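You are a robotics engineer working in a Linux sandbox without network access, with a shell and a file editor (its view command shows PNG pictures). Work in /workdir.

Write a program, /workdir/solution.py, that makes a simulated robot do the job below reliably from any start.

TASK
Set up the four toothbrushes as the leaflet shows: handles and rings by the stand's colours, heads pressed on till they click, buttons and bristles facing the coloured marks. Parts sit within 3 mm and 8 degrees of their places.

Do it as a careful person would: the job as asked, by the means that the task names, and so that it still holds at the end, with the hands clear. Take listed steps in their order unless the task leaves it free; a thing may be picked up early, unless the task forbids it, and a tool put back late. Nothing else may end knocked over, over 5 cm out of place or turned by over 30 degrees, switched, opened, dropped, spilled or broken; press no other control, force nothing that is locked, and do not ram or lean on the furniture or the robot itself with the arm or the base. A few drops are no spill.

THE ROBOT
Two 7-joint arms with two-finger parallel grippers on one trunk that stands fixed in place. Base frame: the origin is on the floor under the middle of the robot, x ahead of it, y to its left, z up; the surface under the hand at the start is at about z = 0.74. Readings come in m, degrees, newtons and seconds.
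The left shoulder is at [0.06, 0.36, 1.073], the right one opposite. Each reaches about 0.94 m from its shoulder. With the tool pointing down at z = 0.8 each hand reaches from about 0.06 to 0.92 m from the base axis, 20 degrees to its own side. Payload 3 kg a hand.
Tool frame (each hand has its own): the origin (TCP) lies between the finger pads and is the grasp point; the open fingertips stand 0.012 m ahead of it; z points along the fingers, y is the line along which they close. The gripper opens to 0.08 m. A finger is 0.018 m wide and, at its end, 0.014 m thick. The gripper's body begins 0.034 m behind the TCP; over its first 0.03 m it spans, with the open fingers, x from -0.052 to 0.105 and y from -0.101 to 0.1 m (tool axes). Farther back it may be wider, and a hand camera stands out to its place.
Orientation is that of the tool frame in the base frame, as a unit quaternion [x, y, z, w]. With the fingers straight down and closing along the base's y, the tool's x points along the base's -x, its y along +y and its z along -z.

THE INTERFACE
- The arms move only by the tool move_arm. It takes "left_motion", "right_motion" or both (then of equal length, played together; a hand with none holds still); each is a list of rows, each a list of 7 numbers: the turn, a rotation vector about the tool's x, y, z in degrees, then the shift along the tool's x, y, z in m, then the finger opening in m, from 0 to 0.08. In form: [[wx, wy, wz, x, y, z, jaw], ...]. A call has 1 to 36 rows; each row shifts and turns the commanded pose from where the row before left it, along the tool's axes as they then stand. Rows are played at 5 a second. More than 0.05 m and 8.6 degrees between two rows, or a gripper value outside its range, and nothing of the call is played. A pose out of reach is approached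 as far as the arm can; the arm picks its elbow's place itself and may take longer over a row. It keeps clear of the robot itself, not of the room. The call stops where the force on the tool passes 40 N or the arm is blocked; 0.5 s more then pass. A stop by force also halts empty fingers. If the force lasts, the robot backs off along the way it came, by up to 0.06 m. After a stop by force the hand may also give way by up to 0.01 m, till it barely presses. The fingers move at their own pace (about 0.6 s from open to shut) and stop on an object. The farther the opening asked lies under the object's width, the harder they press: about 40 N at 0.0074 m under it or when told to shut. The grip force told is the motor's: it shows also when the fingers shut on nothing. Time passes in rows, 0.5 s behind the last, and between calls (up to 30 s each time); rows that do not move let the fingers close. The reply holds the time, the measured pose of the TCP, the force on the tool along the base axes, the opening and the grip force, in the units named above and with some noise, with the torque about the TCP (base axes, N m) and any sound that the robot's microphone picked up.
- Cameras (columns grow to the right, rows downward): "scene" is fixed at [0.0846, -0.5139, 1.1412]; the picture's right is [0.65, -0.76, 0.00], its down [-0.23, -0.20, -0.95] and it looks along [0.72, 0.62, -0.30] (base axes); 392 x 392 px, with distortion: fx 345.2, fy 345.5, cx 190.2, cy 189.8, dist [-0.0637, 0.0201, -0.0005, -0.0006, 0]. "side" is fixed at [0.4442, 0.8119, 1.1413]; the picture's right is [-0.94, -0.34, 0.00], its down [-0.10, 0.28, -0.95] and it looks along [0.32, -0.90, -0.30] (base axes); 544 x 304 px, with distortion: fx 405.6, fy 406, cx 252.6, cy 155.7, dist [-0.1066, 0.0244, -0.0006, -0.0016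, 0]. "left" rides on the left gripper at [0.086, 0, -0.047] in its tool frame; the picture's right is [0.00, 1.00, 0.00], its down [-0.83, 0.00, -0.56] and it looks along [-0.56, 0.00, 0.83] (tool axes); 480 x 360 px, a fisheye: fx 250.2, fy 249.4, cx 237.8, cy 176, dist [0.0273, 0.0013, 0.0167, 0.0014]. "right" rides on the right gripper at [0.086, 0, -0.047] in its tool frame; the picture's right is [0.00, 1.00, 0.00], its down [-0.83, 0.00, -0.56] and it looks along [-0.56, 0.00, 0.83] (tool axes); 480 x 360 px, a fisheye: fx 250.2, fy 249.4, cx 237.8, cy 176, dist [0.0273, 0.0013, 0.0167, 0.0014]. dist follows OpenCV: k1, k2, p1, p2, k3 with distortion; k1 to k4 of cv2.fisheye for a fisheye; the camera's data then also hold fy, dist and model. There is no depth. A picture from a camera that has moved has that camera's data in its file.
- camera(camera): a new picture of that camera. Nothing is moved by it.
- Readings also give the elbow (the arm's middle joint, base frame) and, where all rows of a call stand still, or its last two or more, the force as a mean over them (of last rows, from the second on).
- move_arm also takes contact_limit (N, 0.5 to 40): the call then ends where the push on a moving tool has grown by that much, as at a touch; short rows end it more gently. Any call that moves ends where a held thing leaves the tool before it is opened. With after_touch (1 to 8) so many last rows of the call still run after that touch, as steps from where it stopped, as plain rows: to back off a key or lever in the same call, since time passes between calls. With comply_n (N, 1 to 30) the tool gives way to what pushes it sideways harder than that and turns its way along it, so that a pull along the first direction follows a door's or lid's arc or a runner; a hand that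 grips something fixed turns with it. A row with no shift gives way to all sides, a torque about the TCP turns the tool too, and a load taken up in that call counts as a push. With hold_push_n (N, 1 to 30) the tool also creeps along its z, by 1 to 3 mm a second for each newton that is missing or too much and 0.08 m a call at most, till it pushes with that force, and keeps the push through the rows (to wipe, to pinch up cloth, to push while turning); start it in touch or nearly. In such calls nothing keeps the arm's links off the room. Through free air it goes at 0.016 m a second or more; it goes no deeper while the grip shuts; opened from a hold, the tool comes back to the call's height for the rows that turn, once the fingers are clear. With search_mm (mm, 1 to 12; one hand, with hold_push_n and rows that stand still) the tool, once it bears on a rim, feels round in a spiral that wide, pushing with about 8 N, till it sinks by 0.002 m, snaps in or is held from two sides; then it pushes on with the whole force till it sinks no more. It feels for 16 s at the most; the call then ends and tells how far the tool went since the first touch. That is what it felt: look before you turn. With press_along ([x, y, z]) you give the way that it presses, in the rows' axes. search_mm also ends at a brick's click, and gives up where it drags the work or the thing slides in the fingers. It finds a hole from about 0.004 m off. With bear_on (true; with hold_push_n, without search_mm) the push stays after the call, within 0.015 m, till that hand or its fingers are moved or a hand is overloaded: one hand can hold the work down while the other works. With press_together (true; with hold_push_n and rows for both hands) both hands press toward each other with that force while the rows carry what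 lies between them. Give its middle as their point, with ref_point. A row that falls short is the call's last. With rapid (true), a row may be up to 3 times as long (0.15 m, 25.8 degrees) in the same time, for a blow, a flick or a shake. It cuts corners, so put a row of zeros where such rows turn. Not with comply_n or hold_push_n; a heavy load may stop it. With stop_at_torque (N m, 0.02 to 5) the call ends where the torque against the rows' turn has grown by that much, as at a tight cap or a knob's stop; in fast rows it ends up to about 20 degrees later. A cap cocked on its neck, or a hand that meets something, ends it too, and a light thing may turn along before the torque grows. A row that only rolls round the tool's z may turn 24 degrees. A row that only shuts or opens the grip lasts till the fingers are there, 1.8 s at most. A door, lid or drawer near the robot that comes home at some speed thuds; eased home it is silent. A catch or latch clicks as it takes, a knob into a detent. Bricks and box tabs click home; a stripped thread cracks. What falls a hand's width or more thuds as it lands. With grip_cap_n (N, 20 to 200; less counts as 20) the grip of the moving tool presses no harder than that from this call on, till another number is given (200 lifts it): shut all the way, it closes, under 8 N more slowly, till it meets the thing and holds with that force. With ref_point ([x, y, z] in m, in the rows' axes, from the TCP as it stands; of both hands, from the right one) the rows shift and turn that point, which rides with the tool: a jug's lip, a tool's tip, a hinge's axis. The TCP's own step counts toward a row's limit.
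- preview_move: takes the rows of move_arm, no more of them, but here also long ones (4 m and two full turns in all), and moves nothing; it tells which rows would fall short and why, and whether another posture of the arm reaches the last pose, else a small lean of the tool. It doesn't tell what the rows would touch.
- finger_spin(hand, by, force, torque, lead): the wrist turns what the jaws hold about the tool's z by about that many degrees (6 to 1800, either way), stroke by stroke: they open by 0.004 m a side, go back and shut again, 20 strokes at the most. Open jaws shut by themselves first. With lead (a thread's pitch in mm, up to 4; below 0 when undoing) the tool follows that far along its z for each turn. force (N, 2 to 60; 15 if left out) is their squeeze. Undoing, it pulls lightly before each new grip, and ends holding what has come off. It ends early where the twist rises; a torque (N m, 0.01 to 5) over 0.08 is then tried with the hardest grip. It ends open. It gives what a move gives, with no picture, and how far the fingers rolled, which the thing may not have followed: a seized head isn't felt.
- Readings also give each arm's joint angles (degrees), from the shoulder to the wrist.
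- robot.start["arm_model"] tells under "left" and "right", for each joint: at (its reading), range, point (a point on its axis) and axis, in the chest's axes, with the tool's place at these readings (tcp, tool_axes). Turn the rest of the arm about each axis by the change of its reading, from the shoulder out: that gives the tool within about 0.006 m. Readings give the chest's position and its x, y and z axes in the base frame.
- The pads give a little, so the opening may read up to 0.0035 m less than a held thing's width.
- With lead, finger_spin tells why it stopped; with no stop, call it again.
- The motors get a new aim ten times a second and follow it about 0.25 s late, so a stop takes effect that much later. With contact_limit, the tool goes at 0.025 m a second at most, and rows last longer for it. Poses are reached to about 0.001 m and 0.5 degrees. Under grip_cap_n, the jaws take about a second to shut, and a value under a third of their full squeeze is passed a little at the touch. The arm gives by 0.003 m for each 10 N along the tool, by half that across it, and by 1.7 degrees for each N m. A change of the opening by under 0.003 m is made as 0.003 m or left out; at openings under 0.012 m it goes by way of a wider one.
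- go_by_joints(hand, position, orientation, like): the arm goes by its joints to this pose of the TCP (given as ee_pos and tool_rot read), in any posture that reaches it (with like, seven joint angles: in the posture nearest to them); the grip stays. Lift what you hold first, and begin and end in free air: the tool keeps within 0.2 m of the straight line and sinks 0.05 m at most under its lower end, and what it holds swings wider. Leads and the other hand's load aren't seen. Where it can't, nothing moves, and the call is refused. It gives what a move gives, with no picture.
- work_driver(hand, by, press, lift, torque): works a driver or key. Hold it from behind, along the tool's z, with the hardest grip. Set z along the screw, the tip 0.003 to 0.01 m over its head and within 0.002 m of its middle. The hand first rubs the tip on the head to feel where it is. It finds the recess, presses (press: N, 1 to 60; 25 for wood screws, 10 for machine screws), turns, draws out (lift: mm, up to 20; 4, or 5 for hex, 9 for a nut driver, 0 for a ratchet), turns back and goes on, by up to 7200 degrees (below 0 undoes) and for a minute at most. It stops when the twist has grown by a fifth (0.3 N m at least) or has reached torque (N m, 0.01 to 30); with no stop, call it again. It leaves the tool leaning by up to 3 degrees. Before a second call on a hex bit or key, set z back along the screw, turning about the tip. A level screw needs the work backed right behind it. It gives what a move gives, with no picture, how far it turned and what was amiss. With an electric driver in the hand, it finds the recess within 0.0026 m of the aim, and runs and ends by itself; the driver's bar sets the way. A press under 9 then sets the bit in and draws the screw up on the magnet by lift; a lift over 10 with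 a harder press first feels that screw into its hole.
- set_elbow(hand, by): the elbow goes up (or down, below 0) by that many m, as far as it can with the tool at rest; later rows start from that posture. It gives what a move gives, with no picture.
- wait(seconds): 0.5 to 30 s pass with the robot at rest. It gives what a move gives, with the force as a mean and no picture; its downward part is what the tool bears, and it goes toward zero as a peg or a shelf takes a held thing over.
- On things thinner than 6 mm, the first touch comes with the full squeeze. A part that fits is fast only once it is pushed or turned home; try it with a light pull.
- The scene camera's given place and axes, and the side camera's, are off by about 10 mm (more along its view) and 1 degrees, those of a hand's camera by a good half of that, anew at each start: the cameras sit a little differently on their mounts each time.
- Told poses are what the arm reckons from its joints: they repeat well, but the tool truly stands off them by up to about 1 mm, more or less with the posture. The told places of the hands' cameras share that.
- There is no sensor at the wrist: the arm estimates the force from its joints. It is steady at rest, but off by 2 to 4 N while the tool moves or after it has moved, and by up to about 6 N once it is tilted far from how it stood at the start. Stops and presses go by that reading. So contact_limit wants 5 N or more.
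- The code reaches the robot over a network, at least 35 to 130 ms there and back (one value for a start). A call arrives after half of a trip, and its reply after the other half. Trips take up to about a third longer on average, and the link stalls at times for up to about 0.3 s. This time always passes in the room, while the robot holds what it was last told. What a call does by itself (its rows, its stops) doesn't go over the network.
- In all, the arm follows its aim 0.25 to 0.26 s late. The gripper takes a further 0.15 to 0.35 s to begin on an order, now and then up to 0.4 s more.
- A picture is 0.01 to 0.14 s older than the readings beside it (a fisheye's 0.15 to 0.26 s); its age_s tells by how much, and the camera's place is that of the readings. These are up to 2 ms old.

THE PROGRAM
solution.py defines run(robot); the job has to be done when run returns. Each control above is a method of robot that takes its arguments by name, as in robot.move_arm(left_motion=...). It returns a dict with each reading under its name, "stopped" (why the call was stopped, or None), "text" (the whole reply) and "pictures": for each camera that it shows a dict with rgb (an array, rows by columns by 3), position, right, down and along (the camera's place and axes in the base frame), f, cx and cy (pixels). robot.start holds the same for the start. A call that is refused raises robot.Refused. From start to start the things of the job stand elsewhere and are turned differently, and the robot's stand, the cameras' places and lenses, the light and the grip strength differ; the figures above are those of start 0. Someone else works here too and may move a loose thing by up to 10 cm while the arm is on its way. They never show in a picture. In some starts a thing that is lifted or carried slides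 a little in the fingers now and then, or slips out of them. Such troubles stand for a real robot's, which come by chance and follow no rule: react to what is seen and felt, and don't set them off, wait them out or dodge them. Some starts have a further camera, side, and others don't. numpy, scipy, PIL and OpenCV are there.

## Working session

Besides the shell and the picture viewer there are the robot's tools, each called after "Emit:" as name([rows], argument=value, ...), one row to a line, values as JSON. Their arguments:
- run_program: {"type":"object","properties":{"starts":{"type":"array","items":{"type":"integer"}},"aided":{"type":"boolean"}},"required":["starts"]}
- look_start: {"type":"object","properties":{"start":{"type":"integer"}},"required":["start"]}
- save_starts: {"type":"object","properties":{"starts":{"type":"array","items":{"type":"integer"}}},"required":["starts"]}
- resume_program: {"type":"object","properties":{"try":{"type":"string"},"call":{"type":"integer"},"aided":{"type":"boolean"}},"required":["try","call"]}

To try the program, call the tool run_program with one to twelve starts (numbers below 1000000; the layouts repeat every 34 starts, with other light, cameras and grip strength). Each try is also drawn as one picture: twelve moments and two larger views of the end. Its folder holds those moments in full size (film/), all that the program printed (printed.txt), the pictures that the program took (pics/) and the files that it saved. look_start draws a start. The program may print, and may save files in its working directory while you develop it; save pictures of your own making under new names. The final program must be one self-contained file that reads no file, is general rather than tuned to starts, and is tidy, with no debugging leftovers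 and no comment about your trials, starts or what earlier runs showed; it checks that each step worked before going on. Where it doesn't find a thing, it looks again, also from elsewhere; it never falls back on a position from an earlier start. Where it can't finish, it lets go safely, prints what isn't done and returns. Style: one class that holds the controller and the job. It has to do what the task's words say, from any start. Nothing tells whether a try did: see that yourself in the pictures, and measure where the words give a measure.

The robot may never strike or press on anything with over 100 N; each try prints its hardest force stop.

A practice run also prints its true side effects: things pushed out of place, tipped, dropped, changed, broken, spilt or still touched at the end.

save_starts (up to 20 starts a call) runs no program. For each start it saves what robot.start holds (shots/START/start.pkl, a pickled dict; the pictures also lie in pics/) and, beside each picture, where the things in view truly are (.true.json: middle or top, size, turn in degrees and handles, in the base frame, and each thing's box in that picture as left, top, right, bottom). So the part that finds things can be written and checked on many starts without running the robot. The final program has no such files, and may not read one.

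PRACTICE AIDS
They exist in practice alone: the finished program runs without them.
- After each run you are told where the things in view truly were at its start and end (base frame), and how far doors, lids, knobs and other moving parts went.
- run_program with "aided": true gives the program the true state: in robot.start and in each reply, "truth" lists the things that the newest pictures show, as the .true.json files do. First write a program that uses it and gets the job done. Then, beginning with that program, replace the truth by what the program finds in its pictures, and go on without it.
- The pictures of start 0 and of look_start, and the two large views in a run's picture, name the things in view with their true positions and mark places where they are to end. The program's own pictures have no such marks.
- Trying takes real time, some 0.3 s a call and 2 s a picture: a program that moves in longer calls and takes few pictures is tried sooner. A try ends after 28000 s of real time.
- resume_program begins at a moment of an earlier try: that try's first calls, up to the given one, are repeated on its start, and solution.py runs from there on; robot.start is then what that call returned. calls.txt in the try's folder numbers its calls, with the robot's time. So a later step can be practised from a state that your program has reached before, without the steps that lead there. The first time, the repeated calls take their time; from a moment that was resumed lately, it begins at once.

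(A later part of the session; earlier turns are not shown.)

```bash
cd /workdir; cat src/a_head.py src/a_see.py
```

```text
"""Sets up four toothbrushes in their stand: first the handles, then the rings, then the heads."""
from contextlib import suppress
from functools import lru_cache, partial
from itertools import chain, compress, permutations, product
from types import SimpleNamespace as Record

import cv2
import numpy as np
from scipy.optimize import least_squares
from scipy.spatial.transform import Rotation

HANDS = ("left", "right")
COLOURS = ("blue", "green", "pink", "orange")
UP = np.array([0.0, 0.0, 1.0])
TABLE = 0.74

# The stand has its origin in the middle of its top; its x points from the wells to the marks.
STAND_SIZE = np.array([0.076, 0.244, 0.030])
STAND_PLACES = (np.arange(4) - 1.5) * 0.058
WELL_X, WELL_DEPTH = -0.008, 0.022
MARK_X, MARK_SIZE = 0.022, (0.0148, 0.0298)
BOARD_SIZE = np.array([0.11, 0.2, 0.014])
PEGS = np.array(list(product((-.028, .028), (-.075, -.025, .025, .075), [.010])))
LEAFLET_SIZE, LEAFLET_LEAN = np.array([0.297, 0.42, 0.002]), 28

# A part has its origin in the middle of its foot, z along it and x toward its button or bristles.
#   profile, rims, painted, white: (height, radius) pairs of its outline, its round edges and its skin
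#   paint_heights: where its colour is     sight: the distance up to which it can be measured
#   grasps: (tool's tilt, TCP's height, extra cost) while it stands     holds: heights to take it by otherwise
#   width: between the pads                opening: of the fingers when they come and go
#   seat: height of its foot on a handle   depth: how far it is lifted to come off its place
#   mouth, inside: the heights over the end of its way at which it enters and at which it is surely in
KINDS = {
    "handle": Record(
        profile=[(0, .0137), (.06, .0142), (.1284, .0127), (.139, .0112), (.1485, .0085), (.1486, .0051),
                 (.155, .0051), (.1563, .004), (.1564, .002), (.175, .002)],
        rims=[(0, .0137), (.1284, .0127), (.1485, .0085), (.1486, .0051), (.1563, .004), (.175, .002)], bore=0,
        painted=[(.006, .0137), (.035, .014), (.06, .0142), (.085, .0137), (.122, .013)],
        white=[(.134, .012), (.144, .01)], paint_heights=[.025, .064, .103], sight=.55,
        grasps=[(20, .145, 2), (30, .141, 1), (40, .140, .7), (40, .133, 0), (50, .132, .2)],
        holds=[.015, .035, .055, .075, .122, .134],
        length=.175, width=.025, opening=.044, seat=0, depth=.022, mouth=.022, inside=.008),
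    "ring": Record(
        profile=[(0, .0083), (.008, .0084)],
        rims=[(0, .0082), (0, .0056), (.008, .0084), (.008, .0056)], bore=.0056,
        painted=[(0, .007), (.004, .0084), (.008, .007), (.002, .0056), (.006, .0056)],
        white=[], paint_heights=[.006], sight=.3,
        grasps=[(20, .010, .3), (30, .011, 0), (40, .011, 0), (25, .0156, 2), (38, .016, 2)],
        holds=[.004],
        length=.008, width=.017, opening=.032, seat=.148, depth=.027, mouth=.006, inside=.002),
    "head": Record(
        profile=[(0, .007), (.012, .007), (.025, .0062), (.04, .0042), (.05, .0033), (.062, .0033)],
        rims=[(0, .007)], bore=0,
        painted=[], white=[(.003, .007), (.015, .007), (.03, .005), (.045, .003), (.058, .003)],
        paint_heights=[.066], sight=.3,
        grasps=[(20, .051, .2), (30, .051, 0), (40, .051, .1)],
        holds=[.008, .02, .035, .049],
        length=.0726, width=.008, opening=.034, seat=.156, depth=.019, mouth=.019, inside=.0158),
}
BUTTON_HEIGHT, BUTTON_X, BUTTON_RADIUS = 0.1015, 0.0139, 0.0055
DISC_HEIGHT = 0.066
DISC = Record(profile=[(-.0033, .005), (-.0013, .0066), (.003, .0066), (.0031, .0058), (.0103, .0058)],
              rims=[(-.0033, .005), (.003, .0066), (.0103, .0058)], bore=0,
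              painted=[(.0068, .0058), (.0103, .0045)], white=[])

# The gripper as boxes in the tool's axes (x, |y| and z ranges); a finger's y counts from its pad.
FINGER_BOXES = np.array([[(-.009, .009), (0, .014), (-.012, .012)],
                         [(-.011, .011), (0, .026), (-.034, -.012)]])
BODY_BOXES = np.array([[(-.022, .022), (-.104, .104), (-.045, -.034)],
                       [(-.032, .032), (-.104, .104), (-.100, -.040)],
                       [(-.052, -.03), (-.017, .017), (-.080, -.043)],
                       [(.066, .098), (-.022, .022), (-.075, -.044)],
                       [(.066, .108), (-.022, .022), (-.085, -.057)],
                       [(.030, .088), (-.012, .012), (-.095, -.060)],
                       [(-.045, .045), (-.090, .090), (-.135, -.100)]])
FINGER_CORNERS, BODY_CORNERS = (np.array([corner for box in boxes for corner in product(*box)])
                                for boxes in (FINGER_BOXES, BODY_BOXES))
CAMERA_PLACE = np.array([0.086, 0.0, -0.047])
CAMERA_AXES = np.array([[0, 1, 0], [-0.82708, 0, -0.56208], [-0.56208, 0, 0.82708]])

# The spots of the table at which things are searched for.
CELL = 0.003
GRID = np.stack(np.meshgrid(np.arange(.44, 1.14, CELL), np.arange(-.7, .8, CELL), [0], indexing="ij"), -1)[:, :, 0]

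# Stances of the left hand for pictures; those of the right hand mirror them. An azimuth near 180 makes the
# camera look ahead. Overviews are (x, y, z, azimuth, tilt), the others (distance, azimuth, tilt).
OVERVIEWS = [[(.55, .42, 1.1, 180, 0), (.55, .1, 1.1, 180, 0), (.72, .33, 1.08, 0, 35)],
             [(.62, .58, 1.1, 140, 0), (.68, .25, 1.08, 180, -10), (.64, -.02, 1.1, 210, 0),
              (.84, .4, 1.1, 10, 10), (.82, .1, 1.1, 0, 10)]]
STAND_VIEWS = [[(.45, -20, 42), (.32, -35, 40), (.32, 10, 42), (.31, -15, 22)],
               [(.4, 5, 30), (.33, -30, 25), (.33, 25, 35)]]
CLOSE_VIEWS = [(.22, -5, 44), (.22, 5, 14), (.22, -45, 36), (.22, 45, 36), (.22, 170, 0),
               (.27, -20, 35), (.27, 10, 10), (.27, 130, 0), (.27, 230, 0)]
ROUND_VIEWS = [(.26, 130, 0), (.26, 230, 0), (.26, 0, 0)]
SLANT_VIEWS = [(.21, 130, 0), (.21, 230, 0), (.21, 0, 5)]
FRONT_VIEWS = [(.24, 150, -12), (.24, 205, -12), (.26, 180, 0), (.26, 140, 0)]

TRIAL_OFFSETS = 0.001 * np.array([[0, 0, 0], [0, 0, 0], [1, 0, 0], [-1, 0, 0], [0, 1, 0], [0, -1, 0]])
AZIMUTH_STEP = 5
AZIMUTHS = np.arange(-90, 91, AZIMUTH_STEP)
TURNS = 360 // AZIMUTH_STEP
ODD_TILTS = (-45, -30, -15, 0, 20, 35, 45, 50, 58)
REGRASP_COST = 2.0
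NO_FIT = Record(support=0, score=0)
MOST_SETBACKS, MOST_TROUBLES, MOST_MOVES = 14, 28, 90


class Trouble(Exception):
    """A step did not go as planned."""


class NoWay(Trouble):
    """An arm cannot get to a pose."""


class Unseen(Trouble):
    """A held part does not show where it should."""


def unit(v):
    return v / (np.linalg.norm(v, axis=-1, keepdims=True) + 1e-12)


def wrap(degrees):
    return (degrees + 180) % 360 - 180


def heading(v):
    return np.degrees(np.arctan2(v[..., 1], v[..., 0]))


def yawed(degrees):
    return Rotation.from_euler("z", degrees, degrees=True).as_matrix()


def tool_axes(azimuth, tilt):
    """Fingers down and leaning toward the azimuth, with the camera on top."""
    angles = np.stack(np.broadcast_arrays(azimuth, 180 - np.asarray(tilt)), -1)
    return Rotation.from_euler("ZY", angles, degrees=True).as_matrix() * [-1, -1, 1]


def tip_drop(R):
    """How far the fingertips reach below the TCP."""
    return 0.012 * np.abs(R[..., 2, 2]) + 0.009 * np.abs(R[..., 2, 0])


def is_upright(part):
    return part.axes[2, 2] > 0.9


def label(part):
    return f"head for the {part.colour} handle" if part.kind == "head" else f"{part.colour} {part.kind}"


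def paint_of(part):
    return "bristles" if part.kind == "head" else part.colour


def part_balls(kind, foot, axes):
    """Balls (x, y, z, radius) that together fill a part."""
    heights, radii = np.transpose(KINDS[kind].profile)
    h = np.linspace(radii[0] / 2, heights[-1] - min(radii[-1], .004), 1 + int(heights[-1] / .009))
    balls = np.c_[foot + h[:, None] * axes[:, 2], np.interp(h, heights, radii)]
    if kind == "head":
        balls = np.r_[balls, [[*(foot + axes @ [x, 0, DISC_HEIGHT]), .0068] for x in (.001, .004)]]
    return balls


def with_shadows(balls, spot):
    """Adds the room under the slim, high balls near a spot, since fingers cannot get there from above."""
    offsets = balls[:, :3] - spot
    slim = balls[(balls[:, 3] < 0.008) & (offsets[:, 2] > 0.045) & (np.linalg.norm(offsets, axis=1) < 0.12)]
    return np.concatenate([balls] + [slim + [0, 0, -drop, 0.0015] for drop in np.arange(0.006, 0.075, 0.006)])


def slab_balls(slab, radius):
    """Balls that lie just under the top of a box, given by the middle of its top, its axes and its size."""
    x, y = np.meshgrid(*[np.linspace(-1, 1, 1 + int(0.8 * s / radius)) * (s / 2 - 0.6 * radius) for s in slab.size[:2]])
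    local = np.c_[x.ravel(), y.ravel(), np.full(x.size, -radius - 0.002)]
    return np.c_[slab.top + local @ slab.axes.T, np.full(x.size, radius)]


# ---------------------------------------------------------------------- pictures and models

# Each paint as (hue, half its range, least saturation, most saturation).
PAINTS = {"blue": (228, 15, .45, 2), "green": (120, 42, .4, 2), "pink": (340, 18, .36, 2),
          "orange": (17, 11, .42, 2), "bristles": (202, 11, .3, 2), "wood": (34, 9, .33, .72)}


def make_view(picture, tcp, opening, mount):
    """A hand camera's picture with its pose, its paints and the directions of its edges."""
    image = cv2.GaussianBlur(picture["rgb"].astype(np.float32), (0, 0), 0.6)
    tint = np.log(image[::3, ::3].reshape(-1, 3) + 3)
    tint -= tint.mean(1, keepdims=True)
    tinge = np.abs(tint).max(1)
    image /= np.exp(np.median(tint[tinge <= max(0.2, np.percentile(tinge, 5))], 0))
    hue, saturation, value = cv2.split(cv2.cvtColor(image, cv2.COLOR_RGB2HSV))
    saturation *= value / (value + 3)
    paints = {name: np.clip((half - np.abs(wrap(hue - middle))) / 4 + 0.5, 0, 1)
              * np.clip(np.minimum(saturation - least, most - saturation) / 0.1 + 0.5, 0, 1)
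              for name, (middle, half, least, most) in PAINTS.items()}
    grey = image.min(2) + 3
    paints["light"] = np.minimum(grey / np.percentile(grey, 97), 1)
    paints["white"] = np.clip((grey / cv2.GaussianBlur(grey, (0, 0), 10) - 1.05) / 0.4, 0, 1) * (saturation < 0.3)
    dx, dy = (cv2.Sobel(image, cv2.CV_32F, *order, scale=1 / 8) for order in ((1, 0), (0, 1)))
    xx, yy, xy = (dx * dx).sum(2), (dy * dy).sum(2), (dx * dy).sum(2)
    faint = 3 + 0.06 * value
    grain = np.dstack([xx - yy, 2 * xy]) / (xx + yy + faint ** 2)[..., None]
    axes = np.array([picture["right"], picture["down"], picture["along"]])
    return Record(image=image, paints=paints, grain=grain, faint=faint, pale=1 - saturation, opening=opening,
                  p=np.array(tcp), R=Rotation.from_matrix(axes.T @ CAMERA_AXES).as_matrix(), mount=mount,
                  focal=np.array([picture["f"], picture["fy"]]), centre=np.array([picture["cx"], picture["cy"]]),
                  bend=np.r_[picture["dist"][::-1], 1])


def eye(view):
    return view.p + view.R @ (CAMERA_PLACE + view.mount[:3])


def project(view, points):
    axes = Rotation.from_rotvec(view.mount[3:]).as_matrix() @ CAMERA_AXES @ view.R.T
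    local = (points - eye(view)) @ axes.T
    off = np.hypot(local[..., 0], local[..., 1]) + 1e-12
    angle = np.minimum(np.arctan2(off, local[..., 2]), 1.3)
    return view.centre + view.focal * local[..., :2] * (angle * np.polyval(view.bend, angle ** 2) / off)[..., None]


def sample(image, pixels, smooth=cv2.INTER_LINEAR):
    if not pixels.size:
        return np.zeros(pixels.shape[:-1] + image.shape[2:])
    flat = pixels.reshape(-1, pixels.shape[-2], 2).astype(np.float32)
    return cv2.remap(image, flat, None, smooth).reshape(pixels.shape[:-1] + image.shape[2:])


def showing_well(views, point, distance):
    """The views that show a point from no more than this distance."""
    return [view for view in views if np.linalg.norm(eye(view) - point) < distance
            and np.all(np.abs(project(view, point) - view.centre) < view.centre + 10)]


def open_sight(view, balls, subject):
    """The part of a picture in which neither the gripper nor any of the balls hides the subject's balls."""
    def draw(chosen, margin, value):
        radii = view.focal[0] * 1.1 * chosen[:, 3] / np.linalg.norm(chosen[:, :3] - eye(view), axis=1)
        for pixel, radius in zip(project(view, chosen[:, :3]).round().astype(int).tolist(), radii):
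            cv2.circle(mask, pixel, int(radius + margin), value, -1)

    mask = np.ones(view.faint.shape, np.uint8)
    half = view.opening / 2
    for side in (-1, 1):
        for x, outline in ((.0095, [(half, .013), (half + .015, .013), (half + .016, -.008), (half, -.008)]),
                           (.011, [(half + .006, -.006), (half + .016, 0), (half + .036, -.03), (half + .016, -.03)])):
            corners = np.array([(front, side * y, z) for front in (-x, x) for y, z in outline])
            pixels = project(view, view.p + corners @ view.R.T).round().astype(np.int32)
            cv2.fillConvexPoly(mask, cv2.convexHull(pixels), 0)
    palm = project(view, view.p + np.linspace([.026, -.11, -.0325], [.026, .11, -.0325], 15) @ view.R.T)
    cv2.fillPoly(mask, [np.r_[palm, palm[::-1] + [0, len(mask)]].round().astype(np.int32)], 0)
    local = (subject[:, :3] - view.p) @ view.R
    draw(subject[(local[:, 0] > 0.002) & (local[:, 2] < -0.004)], 6, 1)
    depth = np.linalg.norm(subject[:, :3] - eye(view), axis=1).max() if len(subject) else np.inf
    draw(balls[np.linalg.norm(balls[:, :3] - eye(view), axis=1) < depth], 1.5, 0)
    mask = np.pad(mask[4:-4, 4:-4], 4)
    return cv2.erode(mask, np.ones((3, 3), np.uint8)).astype(np.float32)


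def circle(radius, height, count=32):
    """Points round the z axis, each with the step to the next."""
    angle = np.arange(count) * 2 * np.pi / count
    x, y = radius * np.cos(angle), radius * np.sin(angle)
    return np.c_[x, y, np.full(count, height), np.c_[-y, x, np.zeros(count)] * 2 * np.pi / count]


def segment(a, b, count):
    step = (np.array(b) - a) / count
    return np.c_[a + (np.arange(count)[:, None] + 0.5) * step, np.tile(step, (count, 1))]


def flanks(profile, viewpoint):
    """The two lines along which a body of revolution is seen edge on."""
    heights, radii = np.transpose(profile)
    step = max(heights[-1] - heights[0], 0.03) / 70
    h = np.arange(heights[0] + step / 2, heights[-1], step)
    r = np.interp(h, heights, radii)
    slope = (np.interp(h + step / 2, heights, radii) - np.interp(h - step / 2, heights, radii)) / step
    cosine = (r + slope * (viewpoint[2] - h)) / (np.hypot(*viewpoint[:2]) + 1e-9)
    h, r, slope, cosine = (v[np.abs(cosine) < 1] for v in (h, r, slope, cosine))
    lines = []
    for side in (-1, 1):
        angle = np.arctan2(viewpoint[1], viewpoint[0]) + side * np.arccos(cosine)
        x, y = np.cos(angle), np.sin(angle)
        lines.append(np.c_[r * x, r * y, h, step * np.c_[slope * x, slope * y, np.ones_like(h)]])
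    return np.concatenate(lines)


def solids(kind, lift=0.0):
    """The bodies of revolution that make up a part, each with its origin and its axes."""
    bodies = [(KINDS[kind], lift * UP, np.eye(3))]
< truncated lines 298-380 >
...gs, top, axes):
    """Finds how a camera sits on its mount, from the finger pads and from where the stand appears in each view."""
    marks = np.array([[x, y, 0] for x in (-.03, .03) for y in (-.1, 0, .1)])
    pixels = [project(view, seen.origin + marks @ seen.axes.T) for view, seen in sightings]
    own = [in_tool_axes(view) for view, _ in sightings]
    tips, tip_pixels = np.array([[0, -.05, 0], [0, .05, 0]]), None

    def misfit(x):
        mount[:] = x[:6]
        errors = [x[:6] / 0.008, x[8:9] / 0.001, x[10:] / np.tile([.0004] * 3 + [.001] * 3, len(pixels))]
        for (view, _), seen, play in zip(sightings, pixels, x[10:].reshape(-1, 6)):
            points = marks @ (yawed(np.degrees(x[9])) @ axes).T + top + x[6:9]
            points += play[:3] + np.cross(play[3:], points - view.p)
            errors.append((project(view, points) - seen).ravel() / 0.15)
        if tip_pixels is not None:
            errors.append((project(own[0], tips) - tip_pixels).ravel() / 0.25)
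        return np.concatenate(errors)

    x = least_squares(misfit, np.r_[mount, np.zeros(4 + 6 * len(pixels))], x_scale=0.001).x
    pads = fit_model([(view, np.ones_like(view.faint)) for view in own], partial(pad_edges, own[0].opening),
                     np.zeros(3), np.eye(3), freedoms((.0015, .0015, .0015), (.5, 0, .5)), floor=-1)
    if pads and pads.support > 0.5:
        tip_pixels = project(own[0], pads.origin + tips @ pads.axes.T)
        x = least_squares(misfit, x, x_scale=0.001).x
    mount[:] = x[:6]
    return top + x[6:9], yawed(np.degrees(x[9])) @ axes, (misfit(x) ** 2).sum()


def seen_edges(view, mask, model, origin, axes, floor):
    """A model's visible edge points with their pixels, normals in the picture and weights."""
    edges = model((eye(view) - origin) @ axes)
    points, steps = origin + edges[:, :3] @ axes.T, edges[:, 3:] @ axes.T
    pixels = project(view, points)
    along = project(view, points + steps / 2) - project(view, points - steps / 2)
    weights = np.minimum(np.linalg.norm(along, axis=1) / 2.5, 1)
    keep = (sample(mask, pixels) > 0.99) & (points[:, 2] > floor)
    return points[keep], pixels[keep], unit(along[keep, ::-1] * [1, -1]), weights[keep]


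def edge_offsets(view, pixels, normals, reach):
    """How far along each normal the nearest edge lies, and how distinct it is."""
    steps = np.arange(-reach - 1, reach + 1.1, 0.5)
    values = sample(view.image, pixels[:, None] + steps[:, None] * normals[:, None], cv2.INTER_CUBIC)
    rise = np.linalg.norm(values[:, 2:] - values[:, :-2], axis=2)
    before, middle, after, steps = rise[:, :-2], rise[:, 1:-1], rise[:, 2:], steps[2:-2]
    peaks = middle * ((middle >= before) & (middle > after))
    best = np.arange(len(pixels)), np.argmax(peaks * np.exp(-(steps / reach) ** 2), 1)
    shift = (before - after)[best] / np.minimum((before - 2 * middle + after)[best], -1e-6)
    clear = peaks[best] ** 2 / (peaks[best] ** 2 + sample(view.faint, pixels) ** 2)
    return steps[best[1]] + np.clip(shift / 4, -0.25, 0.25), clear


def fit_model(sights, model, origin, axes, freedom, pivot=None, floor=0.0):
    """Moves a model until its edges lie on those in the pictures; gives None if too little of it shows.

    sights are pairs of a view and its mask. Each row of freedom is a likely motion (a shift, then a
    rotation vector about the pivot).
    """
    pivot = origin if pivot is None else pivot
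    freedom, random = np.array(freedom, float), np.random.default_rng(0)
    amount, pose = np.zeros(len(freedom)), (origin, axes)
    for stage, reach in enumerate((None, None, 2.5, 2, 1.5, 1.5)):
        seen = []
        for view, mask in sights:
            points, pixels, normals, weights = seen_edges(view, mask, model, *pose, floor)
            if len(points):
                motions = freedom[:, None, :3] + np.cross(freedom[:, None, 3:], points - pivot)
                seen.append((view, pixels, normals, weights, (project(view, points + motions / 50) - pixels) * 50))
        total = sum(s[3].sum() for s in seen)
        if total < 10:
            return None
        if reach is None:
            trials = random.normal(size=(1200, len(freedom))) * random.uniform(0, 1.6 / 4 ** stage, (1200, 1))
            scores = -0.008 * ((amount + trials) ** 2).sum(1)
            for view, pixels, normals, weights, flow in seen:
                blurred = cv2.GaussianBlur(view.grain, (0, 0), 1 - stage / 2)
                grain = sample(blurred, pixels + np.tensordot(trials, flow, 1))
                x, y = normals.T
                scores += (grain[..., 0] * (x * x - y * y) + grain[..., 1] * 2 * x * y) @ weights / total
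            amount = amount + trials[scores.argmax()]
        else:
            slopes = np.concatenate([(flow * normals).sum(2).T for _, _, normals, _, flow in seen])
            offsets, clear = np.concatenate([edge_offsets(*s[:3], reach) for s in seen], 1)
            weights, change = np.concatenate([s[3] for s in seen]) * clear, np.zeros(len(freedom))
            for _ in range(4):
                trust = weights / (1 + ((offsets - slopes @ change) / 0.6) ** 2)
                change = np.linalg.solve(slopes.T * trust @ slopes + np.eye(len(freedom)),
                                         slopes.T @ (trust * offsets) - amount)
            amount = amount + change
        shift, turn = np.split(amount @ freedom, 2)
        turn = Rotation.from_rotvec(turn).as_matrix()
        pose = pivot + shift + turn @ (origin - pivot), turn @ axes
    return Record(origin=pose[0], axes=pose[1], support=weights @ (np.abs(offsets) < 1) / total, extent=total)


def freedoms(shift=(0, 0, 0), turn=(0, 0, 0), axes=np.eye(3)):
    """Likely shifts (m) along and turns (degrees) about three axes, as fit_model takes them."""
    rows = np.r_[shift, np.radians(turn)][:, None] * np.kron(np.eye(2), axes.T)
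    return rows[rows.any(1)]


def covers(slab, spots):
    """Whether spots lie over a box."""
    if slab is None:
        return np.zeros(spots.shape[:-1], bool)
    return (np.abs((spots - slab.top) @ slab.axes)[..., :2] < slab.size[:2] / 2).all(-1)


def share(sights, paint, points):
    """How much of a paint the views show at each point; near views count for more."""
    total, seen = np.zeros((2, *points.shape[:-1]), np.float32)
    for view, mask in sights:
        pixels, weight = project(view, points), (0.2 / ((points - eye(view)) ** 2).sum(-1)) ** 1.5
        total += weight * sample(view.paints[paint] * mask, pixels)
        seen += weight * sample(mask, pixels)
    return total / (seen + 0.3)


def layer(sights, paint, heights):
    """How much of a paint the views show over each spot of the table's grid, at these heights."""
    return np.mean([share(sights, paint, GRID + np.multiply.outer(height, UP)) for height in heights], 0)


def peaks(shares, size, count):
    """The grid cells in the middle of the strongest patches of about this size."""
    shares = cv2.GaussianBlur(shares, (0, 0), size / CELL) - 0.5 * cv2.GaussianBlur(shares, (0, 0), 2.5 * size / CELL)
    cells = np.argwhere((shares == cv2.dilate(shares, np.ones((7, 7)))) & (shares > 0.03))
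    return [tuple(cell) for cell in cells[np.argsort(-shares[tuple(cells.T)])[:count]]]


def fit_stand(sights, stand, doubt):
    """Measures the stand anew from a pose that is off by about `doubt`; gives None if it is not there."""
    freedom = freedoms((doubt, doubt, doubt / 2), (0, 0, 250 * doubt))
    fit = fit_model(sights, stand_edges, stand.top, stand.axes, freedom)
    if fit is None or fit.support < 0.6:
        return None
    marks = fit.origin + np.array([[MARK_X, place, 0] for place in STAND_PLACES]) @ fit.axes.T
    shown = np.array([share(sights, colour, marks) for colour in stand.colours])
    if shown.sum() > 2 * shown.trace() + 0.5:
        return None
    return Record(top=np.r_[fit.origin[:2], stand.top[2]], axes=fit.axes, size=STAND_SIZE, colours=stand.colours,
                  support=fit.support)


def find_stand(sights):
    """Finds the stand by its row of four marks, in the view that shows it best."""
    height, stands = TABLE + STAND_SIZE[2], []
    for sight in sights:
        marks = [(colour, GRID[cell] + height * UP) for colour in COLOURS
                 for cell in peaks(layer([sight], colour, [height]), 0.008, 6)]
        for (_, first), (_, last) in permutations(marks, 2):
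            if abs(np.linalg.norm(last - first) - np.ptp(STAND_PLACES)) > 0.02:
                continue
            colours = [next((colour for colour, spot in marks if np.linalg.norm(spot - place) < 0.008), None)
                       for place in np.linspace(first, last, 4)]
            if set(colours) == set(COLOURS):
                axes = yawed(heading(last - first) - 90)
                fit = fit_model([sight], stand_edges, (first + last) / 2 - MARK_X * axes[:, 0], axes,
                                freedoms((.004, .004, .01), (1, 1, 1)))
                if fit and fit.support > 0.65:
                    stands.append(Record(top=np.r_[fit.origin[:2], height], axes=yawed(heading(fit.axes[:, 0])),
                                         size=STAND_SIZE, colours=colours, support=fit.support))
    return max(stands, key=lambda stand: stand.support, default=None)


def find_board(sights):
    """Finds the wooden board that holds the rings and the heads."""
    height = TABLE + BOARD_SIZE[2]
    wood = cv2.morphologyEx((layer(sights, "wood", [height]) > 0.4).astype(np.uint8), cv2.MORPH_CLOSE, np.ones((5, 5)))
    for outline in sorted(cv2.findContours(wood, cv2.RETR_EXTERNAL, cv2.CHAIN_APPROX_SIMPLE)[0],
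                          key=cv2.contourArea, reverse=True)[:3]:
        middle, size, angle = cv2.minAreaRect(GRID[outline[:, 0, 1], outline[:, 0, 0], :2].astype(np.float32) * 1000)
        if np.abs(np.sort(size) / 1000 - BOARD_SIZE[:2]).max() < 0.025:
            top, axes = np.r_[np.array(middle) / 1000, height], yawed(angle + 90 * (size[0] > size[1]))
            fit = fit_model(sights, partial(slab_edges, BOARD_SIZE, corner=0.005), top, axes,
                            freedoms((.004, .004, 0), (0, 0, 2)))
            if fit and fit.support > 0.4:
                top, axes = fit.origin, fit.axes
            return Record(top=top, axes=axes, size=BOARD_SIZE)
    return None


def find_leaflet(sights):
    """Finds the leaning leaflet by its light foot on the dark table."""
    light, guesses = layer(sights, "light", [TABLE]), []
    patch = np.moveaxis(np.mgrid[-85:86, -85:86], 0, -1) * CELL
    for turn in range(-40, 41, 2):
        behind, aside = np.moveaxis(patch @ yawed(turn)[:2, :2], -1, 0)
        beyond = np.abs(aside) - LEAFLET_SIZE[1] / 2
        inside = (np.abs(behind - 0.01) < 0.01) & (beyond < 0)
        around = (np.abs(behind) < 0.02) & (beyond < 0.03) & ~inside
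        match = cv2.filter2D(light, -1, inside / inside.sum() - around / around.sum())
        guesses.append((match.max(), turn, GRID.reshape(-1, 3)[match.argmax()] + TABLE * UP))
    for _, turn, foot in sorted(guesses, reverse=True)[:4]:
        fit = fit_model(sights, leaflet_edges, foot, yawed(turn), freedoms((.004, .008, 0), (0, 0, 1.5)))
        if fit and fit.support > 0.5:
            axes = fit.axes @ Rotation.from_euler("y", LEAFLET_LEAN - 90, degrees=True).as_matrix()
            return Record(top=fit.origin + axes[:, 0] * LEAFLET_SIZE[0] / 2, axes=axes, size=LEAFLET_SIZE)
    return None


def settle(part, sights, spot, ground, props):
    """Poses near a spot in which a fallen part covers its paints, the best first.

    Both of its halves have to rest, on the ground or on the balls in props.
    """
    is_head, random = part.kind == "head", np.random.default_rng(0)
    middle = KINDS[part.kind].length / 2 * UP
    balls = part_balls(part.kind, -middle, np.eye(3))
    half, props = (len(balls) + 1) // 2, props[np.linalg.norm(props[:, :3] - spot, axis=1) < 2 * middle[2] + 0.02]
    cores = [(paint, core - middle, 1) for paint, core in ((paint_of(part), part_core(part.kind, "painted")),
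                                                           ("white", part_core(part.kind, "white"))) if len(core)]
    anchors = [core[:, 2].mean() for _, core, _ in cores[:1 + is_head]]
    cores += [("white", np.array([-1.15 * middle, 1.15 * middle]), -0.5)] * is_head
    means = np.array([[*(spot - yawed(turn)[:, 0] * anchor * np.sin(np.radians(lean)))[:2], turn, lean, 0]
                      for turn, lean, anchor in product(range(0, 360, 30), (90, 65), anchors)])
    spreads, rows = np.tile([.008, .008, 15, 10, 120 * is_head], (len(means), 1)), np.arange(len(means))[:, None]
    for _ in range(7):
        trials = means[:, None] + spreads[:, None] * random.normal(size=(len(means), 70, 5))
        axes = Rotation.from_euler("ZYZ", trials[..., 2:].reshape(-1, 3), degrees=True).as_matrix()
        middles = trials[..., :3].reshape(-1, 1, 3) * [1, 1, 0]
        offsets = balls[:, :3] @ axes.transpose(0, 2, 1)
        air = offsets[..., 2] - balls[:, 3] - ground(middles + offsets)
        middles[:, 0, 2] = -air.min(1)
        air += middles[..., 2]
        for prop in props:
            air = np.minimum(air, np.abs(np.linalg.norm(middles + offsets - prop[:3], axis=2) - prop[3] - balls[:, 3]))
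        scores = sum(weight * share(sights, paint, middles + core @ axes.transpose(0, 2, 1)).mean(1)
                     for paint, core, weight in cores) - 40 * (air[:, :half].min(1) + air[:, -half:].min(1))
        best = np.argsort(-scores.reshape(len(means), -1))[:, :10]
        means, spreads = trials[rows, best].mean(1), 0.7 * trials[rows, best].std(1) + 0.3 * spreads
    poses = []
    for i in sorted(best[:, 0] + rows[:, 0] * trials.shape[1], key=lambda i: -scores[i]):
        if all(axes[i][:, 2] @ other[:, 2] < 0.99 for _, other in poses):
            poses.append((middles[i, 0] - axes[i] @ middle, axes[i]))
    return poses


def find_button(sights, foot):
    """The heading of an upright handle's button, a pale spot in its skin, and how clearly it shows."""
    headings = np.arange(0, 360, 3)
    outward = np.c_[np.cos(np.radians(headings)), np.sin(np.radians(headings)), np.zeros(len(headings))]
    middles = foot + BUTTON_HEIGHT * UP + BUTTON_X * outward
    spread = circle(BUTTON_RADIUS, 0, 8)
    spread = spread[:, :1] * np.cross(UP, outward)[:, None] + spread[:, 1:2] * UP
    total, seen = np.zeros((2, len(headings)))
    for view, mask in sights:
        ray = eye(view) - middles
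        weight = np.clip((unit(ray) * outward).sum(1) - 0.15, 0, 1) * (0.3 / np.linalg.norm(ray, axis=1)) ** 2
        weight *= sample(mask, project(view, middles))
        spot = sample(view.pale, project(view, middles[:, None] + 0.7 * spread)).mean(1)
        skin = sample(view.pale, project(view, middles[:, None] + np.array([[-.013], [.013]]) * UP)).max(1)
        total, seen = total + weight * (spot - skin), seen + weight
    contrast = total / (seen + 0.15)
    return headings[contrast.argmax()], contrast.max()
```

```bash
cd /workdir; cat src/d_look.py
```

```text
    # ------------------------------------------------------------------ looking

    def look(self, hand):
        self.now = self.robot.wait(seconds=0.5)
        picture = self.robot.camera(camera=hand)["pictures"][hand]
        return make_view(picture, self.now[hand + "_ee_pos"], self.now[hand + "_width"], self.mount[hand])

    def tour(self, hand, poses, count=None):
        """Takes pictures from the first `count` of these poses that the hand can get to."""
        views = []
        for p, R in poses:
            try:
                self.travel(hand, p, R)
            except NoWay:
                continue
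            views.append(self.look(hand))
            if len(views) == count:
                break
        return views

    def look_at(self, hand, target, stances, count=None):
        turns = [(distance, tool_axes(self.arms[hand].side * azimuth, tilt)) for distance, azimuth, tilt in stances]
        poses = [(target - R @ (CAMERA_PLACE + distance * CAMERA_AXES[2]), R) for distance, R in turns]
        return self.tour(hand, poses, count)

    def look_closely(self, spot, stances, count=2):
        """Pictures of a spot, by the nearer hand if it gets there."""
        near, far = HANDS if spot[1] > 0 else HANDS[::-1]
        return self.look_at(near, spot, stances, count) or self.look_at(far, spot, stances, count)

    def sights(self, views, leave_out=(), subject=np.zeros((0, 4))):
        """Pairs the views with masks that leave out the known parts, or those of them that may hide a subject."""
        balls = self.obstacles(leave_out, only_parts=True)
        return [(view, open_sight(view, balls, subject)) for view in views]

    def fit_part(self, part, views, foot, axes, freedom, pivot=None):
        """Fits a part to the views, starting from a pose; its score tells how well edges and paint agree."""
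        shape = KINDS[part.kind]
        on_brush = self.handle(part.colour).foot is not None and np.linalg.norm(foot - self.seat(part)) < 0.015
        company = [other for other in self.brush(part) if other is not part and on_brush]
        kinds, middle = [other.kind for other in company], foot + axes[:, 2] * shape.length / 2
        views = showing_well(views, middle, shape.sight)
        sights = self.sights(views, [part, *company], part_balls(part.kind, foot, axes))
        floor = self.ground(foot) - 0.002 if part.kind == "handle" and axes[2, 2] > 0.9 else 0
        fit = fit_model(sights, partial(part_edges, part.kind, kinds), foot, axes, freedom,
                        middle if pivot is None else pivot, floor)
        if fit is None:
            return NO_FIT
        painted, seen = 0, 4
        if part.kind == "head" and not is_upright(fit):
            painted += 3 * share(sights, "white", fit.origin + part_core("head", "white") @ fit.axes.T).mean()
        for view, mask in sights:
            skin = part_skin(part.kind, kinds, (eye(view) - fit.origin) @ fit.axes)
            pixels = project(view, fit.origin + skin @ fit.axes.T)
            painted += sample(view.paints[paint_of(part)] * mask, pixels).sum()
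            seen += sample(mask, pixels).sum()
        return Record(foot=fit.origin, axes=fit.axes, sights=sights, support=fit.support,
                      score=fit.support * min(1, 4 * painted / seen))

    def spots(self, part, views, fallen):
        """Where the middle of a standing or fallen part's paint may be, to judge by the colours in the views."""
        shape, sights, rest = KINDS[part.kind], self.sights(views, [part]), self.ground(GRID)
        if part.kind == "handle" and not fallen:
            rest = rest - WELL_DEPTH * covers(self.stand, GRID)
        heights = [shape.profile[0][1]] if fallen else shape.paint_heights
        size = shape.length / 7 if fallen and part.kind != "ring" else max(shape.width / 3, 0.004)
        shares = layer(sights, paint_of(part), [rest + height for height in heights])
        if part.kind == "head" and fallen:
            margin = Record(top=self.stand.top, axes=self.stand.axes, size=STAND_SIZE + 0.01)
            shares += layer(sights, "white", [rest + heights[0]]) * ~covers(margin, GRID)
        cells = peaks(shares * ~covers(self.leaflet, GRID + TABLE * UP), size, 4)
        spots = [GRID[cell] + (rest[cell] + np.mean(heights)) * UP for cell in cells]
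        return [spot for spot in spots
                if part.kind != "ring" or np.all(np.linalg.norm((self.pegs() - spot)[:, :2], axis=1) > 0.011)]

    def likely_poses(self, part):
        """Where a part was last and where it belongs; for a ring also the board's pegs."""
        poses, handle = [] if part.foot is None else [(part.foot, part.axes)], self.handle(part.colour)
        if part.kind == "handle":
            return poses or [(self.seat(part), self.stand.axes)]
        if handle.foot is not None and is_upright(handle):
            poses += [(self.seat(part) + proud * UP, self.stand.axes) for proud in (0, .006, .011)]
        return poses + [(peg, np.eye(3)) for peg in self.pegs() if part.kind == "ring" and not self.is_seated(part)]

    def standing_poses(self, part, views):
        """Upright poses that put a part's paint on the spots where the views show it."""
        middle = [.006 * (part.kind == "head"), 0, np.mean(KINDS[part.kind].paint_heights)]
        for spot, turn in product(self.spots(part, views, False), range(0, 360, 30 if part.kind == "head" else 360)):
            yield spot - yawed(turn) @ middle, yawed(turn)
        for offset in (-.013, -.006, .006, .013) if part.kind == "ring" else ():
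            y = STAND_PLACES[self.stand.colours.index(part.colour)] + offset
            yield self.stand.top + self.stand.axes @ [MARK_X, y, 0], np.eye(3)

    def fallen_poses(self, part, views):
        for spot in self.spots(part, views, True):
            sights = self.sights(showing_well(views, spot, KINDS[part.kind].sight), [part])
            if sights:
                poses = settle(part, sights, spot, self.ground, self.obstacles([part]))
                yield from poses[:4]
                if part.kind == "head":
                    yield from ((foot, axes @ yawed(roll)) for foot, axes in poses[:2] for roll in range(60, 360, 60))

    def locate(self, part, views):
        """Finds a part in the views, wherever it stands or lies; tells whether it did."""
        choices = [self.likely_poses(part), self.standing_poses(part, views), self.fallen_poses(part, views)]
        others = [other.foot for other in self.parts if other is not part and other.kind == part.kind
                  and other.foot is not None]
        part.near = part.near if part.foot is None else part.foot
        part.foot, best = None, NO_FIT
        for poses, handicap in zip(choices[:1] if part.clicked else choices, (0, 0, 0.05)):
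            fits = [self.fit_part(part, views, foot, axes, 2 * self.play_of(part, foot, axes)) for foot, axes in poses
                    if all(np.linalg.norm(foot - other) > 0.012 for other in others)]
            fit = max(fits, key=lambda fit: fit.score, default=NO_FIT)
            if fit.score > 0.3:
                fit = self.fit_part(part, views, fit.foot, fit.axes, 0.7 * self.play_of(part, fit.foot, fit.axes))
            self.note("locate", part, fit, fits)
            if fit.score - handicap > best.score:
                best = fit
            if best.score > 0.6:
                break
        if best.score < 0.45:
            return False
        if part.kind == "handle" and is_upright(best):
            facing = self.button_heading(part, best)
            if facing is None:
                part.near = best.foot
                return False
            best.axes = yawed(facing)
            best.foot[2] = self.ground(best.foot) - WELL_DEPTH * covers(self.stand, best.foot)
        elif is_upright(best):
            best.foot[2] = max(best.foot[2], self.ground(best.foot))
        part.foot, part.axes = best.foot, best.axes
        return True

    def button_heading(self, part, fit):
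        """Where an upright handle's button faces, or None if no view shows it well."""
        facing, contrast = find_button(fit.sights, fit.foot)
        self.note("button", part, facing, contrast)
        if contrast < 0.15:
            return None
        for _ in range(2):
            turns, weights, axes = [], [], yawed(facing)
            button = fit.foot + axes @ [BUTTON_X, 0, BUTTON_HEIGHT]
            for view, mask in fit.sights:
                ray = (eye(view) - button) @ axes
                if abs(heading(ray)) < 56 and sample(mask, project(view, button[None]))[0] > 0.99:
                    own = self.fit_part(part, [view], fit.foot, axes, freedoms((.002, .002, 0), (0, 0, 10)))
                    if own.support > 0.4:
                        turns.append(wrap(heading(own.axes[:, 0]) - facing))
                        weights.append((ray[0] / (ray @ ray)) ** 2)
            if sum(weights) < 1:
                return None
            facing += np.average(turns, weights=weights)
        return facing

    def search(self, part, views):
        """Locates a part. Unless it stands, closer looks at the likely spots are taken and added to the views."""
        if self.locate(part, views):
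            if is_upright(part):
                return
            part.near, part.foot = part.foot + part.axes[:, 2] * KINDS[part.kind].length / 2, None
        spots = [] if part.near is None else [np.r_[part.near[:2], TABLE + 0.03]]
        visited = []
        for spot in spots + self.spots(part, views, True) + self.spots(part, views, False):
            if all(np.linalg.norm((spot - other)[:2]) > 0.06 for other in visited):
                visited.append(spot)
                views += self.look_closely(spot, ROUND_VIEWS if part.kind == "handle" else SLANT_VIEWS + CLOSE_VIEWS, 3)
                if self.locate(part, views):
                    return

    def play_of(self, part, foot, axes):
        """The ways in which a resting part may be a little off a pose."""
        spin = 5 * (part.kind != "ring")
        if axes[2, 2] > 0.9:
            return freedoms((.002, .002, .001 * covers(self.stand, foot)), (0, 0, spin))
        return np.r_[freedoms((.003, .003, .001), (0, 0, 4)), freedoms(turn=(1.5, 1.5, 2 * spin), axes=axes)]

    def calibrate(self, hand, views):
        """Finds how a hand's camera sits on its mount, from views of the stand; adds to the views."""
        for stances, least in zip(STAND_VIEWS, (0.7, 0.55)):
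            views += self.look_at(hand, self.stand.top, stances)
            sightings = []
            for sight in self.sights(views):
                fit_from = partial(fit_model, [sight], stand_edges)
                fit = fit_from(self.stand.top, self.stand.axes, freedoms((.007, .007, .007), (1, 1, 1)))
                fit = fit and fit_from(fit.origin, fit.axes, freedoms((.002, .002, .01), (3, 3, 1)))
                if fit and fit.support > least and fit.extent > 80:
                    sightings.append((sight[0], fit))
            if len(sightings) >= 4:
                top, axes, misfit = fit_mount(self.mount[hand], sightings, self.stand.top, self.stand.axes)
                self.note("mount", hand, len(sightings), misfit)
                if misfit < 40 * len(sightings):
                    self.stand.top, self.stand.axes = top * [1, 1, 0] + self.stand.top * UP, axes
                    self.calibrated.add(hand)
                    return

    def find_furniture(self, views):
        """Updates the places of the stand, the board and the leaflet."""
        sights = self.sights(views)
        stands = [fit_stand(sights, guess, 0.003) for guess in (self.stand, find_stand(sights)) if guess]
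        self.stand = max(filter(None, stands), key=lambda stand: stand.support, default=self.stand)
        self.board = find_board(sights) or self.board
        self.leaflet = find_leaflet(sights) or self.leaflet
        self.reaches.clear()

    def missing(self, *kinds):
        return [part for part in self.wanted(*kinds) if part.foot is None]

    def take_stock(self, views, last_chance):
        """Finds all things in the views; a hand goes down for the small parts once it knows where the handles are."""
        self.find_furniture(views)
        if any(map(self.is_seated, self.parts)):
            views += self.look_closely(self.stand.top + 0.13 * UP, FRONT_VIEWS)
        for part in sorted(self.wanted("handle"), key=lambda part: part.foot is None):
            self.search(part, views)
        if last_chance or not self.missing("handle"):
            if self.board and not all(map(self.is_seated, self.parts)):
                views += self.look_closely(self.board.top + 0.03 * UP, CLOSE_VIEWS)
            for part in sorted(self.wanted("ring", "head"), key=lambda part: part.foot is None):
                self.search(part, views)
            self.share_heads()

    def share_heads(self):
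        """Gives each loose head the handle that lies on its side of the row."""
        loose = [part for part in self.parts
                 if part.kind == "head" and part.foot is not None and not self.is_seated(part)]
        colours = sorted((part.colour for part in loose), key=self.stand.colours.index)
        for part, colour in zip(sorted(loose, key=lambda part: part.foot @ self.stand.axes[:, 1]), colours):
            part.colour = colour

    def survey(self):
        """Looks the table over, from more places if need be, until everything on it is found."""
        views = {hand: [] for hand in HANDS}
        for hand in HANDS:
            p = self.pose(hand)[0]
            if p[2] < 1.06:
                self.slide(hand, np.r_[p[:2], 1.08])
            self.set_jaw(hand, 0.08)
        for stances in OVERVIEWS:
            for hand in HANDS:
                side = self.arms[hand].side
                views[hand] += self.tour(hand, [(np.array([x, side * y, z]), tool_axes(side * azimuth, tilt))
                                                for x, y, z, azimuth, tilt in stances])
                if hand not in self.calibrated:
                    self.stand = find_stand(self.sights(views[hand])) or self.stand
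                    if self.stand:
                        self.calibrate(hand, views[hand])
            if len(self.calibrated) == 2:
                self.take_stock(views["left"] + views["right"], stances is OVERVIEWS[-1])
                if not self.missing(*KINDS):
                    return
        if len(self.calibrated) < 2:
            raise Trouble("the stand does not show well")

    def check_bystanders(self, view):
        """Makes sure that the loose handles in a picture stand where they stood, since the ways lead past them."""
        for part in self.wanted("handle"):
            if part.foot is not None and is_upright(part) and not self.is_seated(part):
                fit = self.fit_part(part, [view], part.foot, part.axes, freedoms((.002, .002, 0)))
                if fit is not NO_FIT and fit.support < 0.3:
                    raise Trouble(f"the {label(part)} is not where it was")

    def examine(self, part, view):
        """Measures a resting part again, if the view shows its place."""
        freedom, leeway = 1.4 * self.play_of(part, part.foot, part.axes), 0.012
        if is_upright(part):
            freedom, leeway = freedoms((.003, .003, 0), (0, 0, 7 * (part.kind == "head"))), 0.006
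        fit = self.fit_part(part, [view], part.foot, part.axes, freedom)
        self.note("examine", part, fit)
        if fit is NO_FIT:
            return
        middle = KINDS[part.kind].length / 2 * UP
        if fit.support < 0.35 or np.linalg.norm(fit.foot - part.foot + (fit.axes - part.axes) @ middle) > leeway:
            raise Trouble(f"the {label(part)} is not where it was")
        part.foot, part.axes = fit.foot, fit.axes

    def examine_hold(self):
        """Measures how the held part sits in the fingers; gives the picture."""
        self.check_hold()
        held, view = self.held, self.look(self.held.hand)
        part, across = held.part, view.R[:, 1]
        part.foot, part.axes = view.p + view.R @ held.foot, view.R @ held.axes
        own = np.c_[np.cross(across, part.axes[:, 2]), across, part.axes[:, 2]]
        freedom = freedoms((.0004, .0004, .0015), (.7, 2, 4 * (part.kind == "head")), own)
        fits = [self.fit_part(part, [view], part.foot, part.axes, doubt * freedom, view.p) for doubt in (1, 2.5, 5)]
        fit = fits[np.argmax([fit.support - 0.03 * i for i, fit in enumerate(fits)])]
        if fit.support:
            fit = self.fit_part(part, [view], fit.foot, fit.axes, freedom, view.p)
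        self.note("hold", part, fit, fits)
        if fit.support < 0.35:
            raise Unseen(f"the {label(part)} does not show between the fingers")
        part.foot, part.axes = fit.foot, fit.axes
        held.foot, held.axes = (fit.foot - view.p) @ view.R, view.R.T @ fit.axes
        return view

    def examine_seat(self, part, view):
        """Measures the well or the handle that takes a part."""
        if part.kind == "handle":
            stand = fit_stand(self.sights([view]), self.stand, 0.002)
            self.note("well", part, stand)
            if stand is None:
                raise Trouble("the stand is not where it was")
            self.stand = stand
            return
        hosts = [other for other in self.brush(part) if other is not part]
        foot, doubt = self.handle(part.colour).foot, 0.002
        for host in reversed(hosts):
            lift = KINDS[host.kind].seat * UP
            fit = self.fit_part(host, [view], foot + lift, host.axes, freedoms((doubt, doubt, 0)))
            self.note("host", host, fit)
            if fit.support < 0.3:
                raise Trouble(f"the {label(host)} is not where it was")
            foot, doubt = fit.foot - lift, 0.0006
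        for host in hosts:
            host.foot = np.r_[foot[:2], host.foot[2]]

    def inspect(self):
        """Measures the parts in the stand from the front."""
        views = self.look_closely(self.stand.top + 0.13 * UP, FRONT_VIEWS)
        for part in list(filter(self.is_seated, self.wanted(*KINDS))):
            foot = part.foot
            if not self.locate(part, views):
                part.foot = foot
                raise Trouble(f"the {label(part)} does not show in its place")
```

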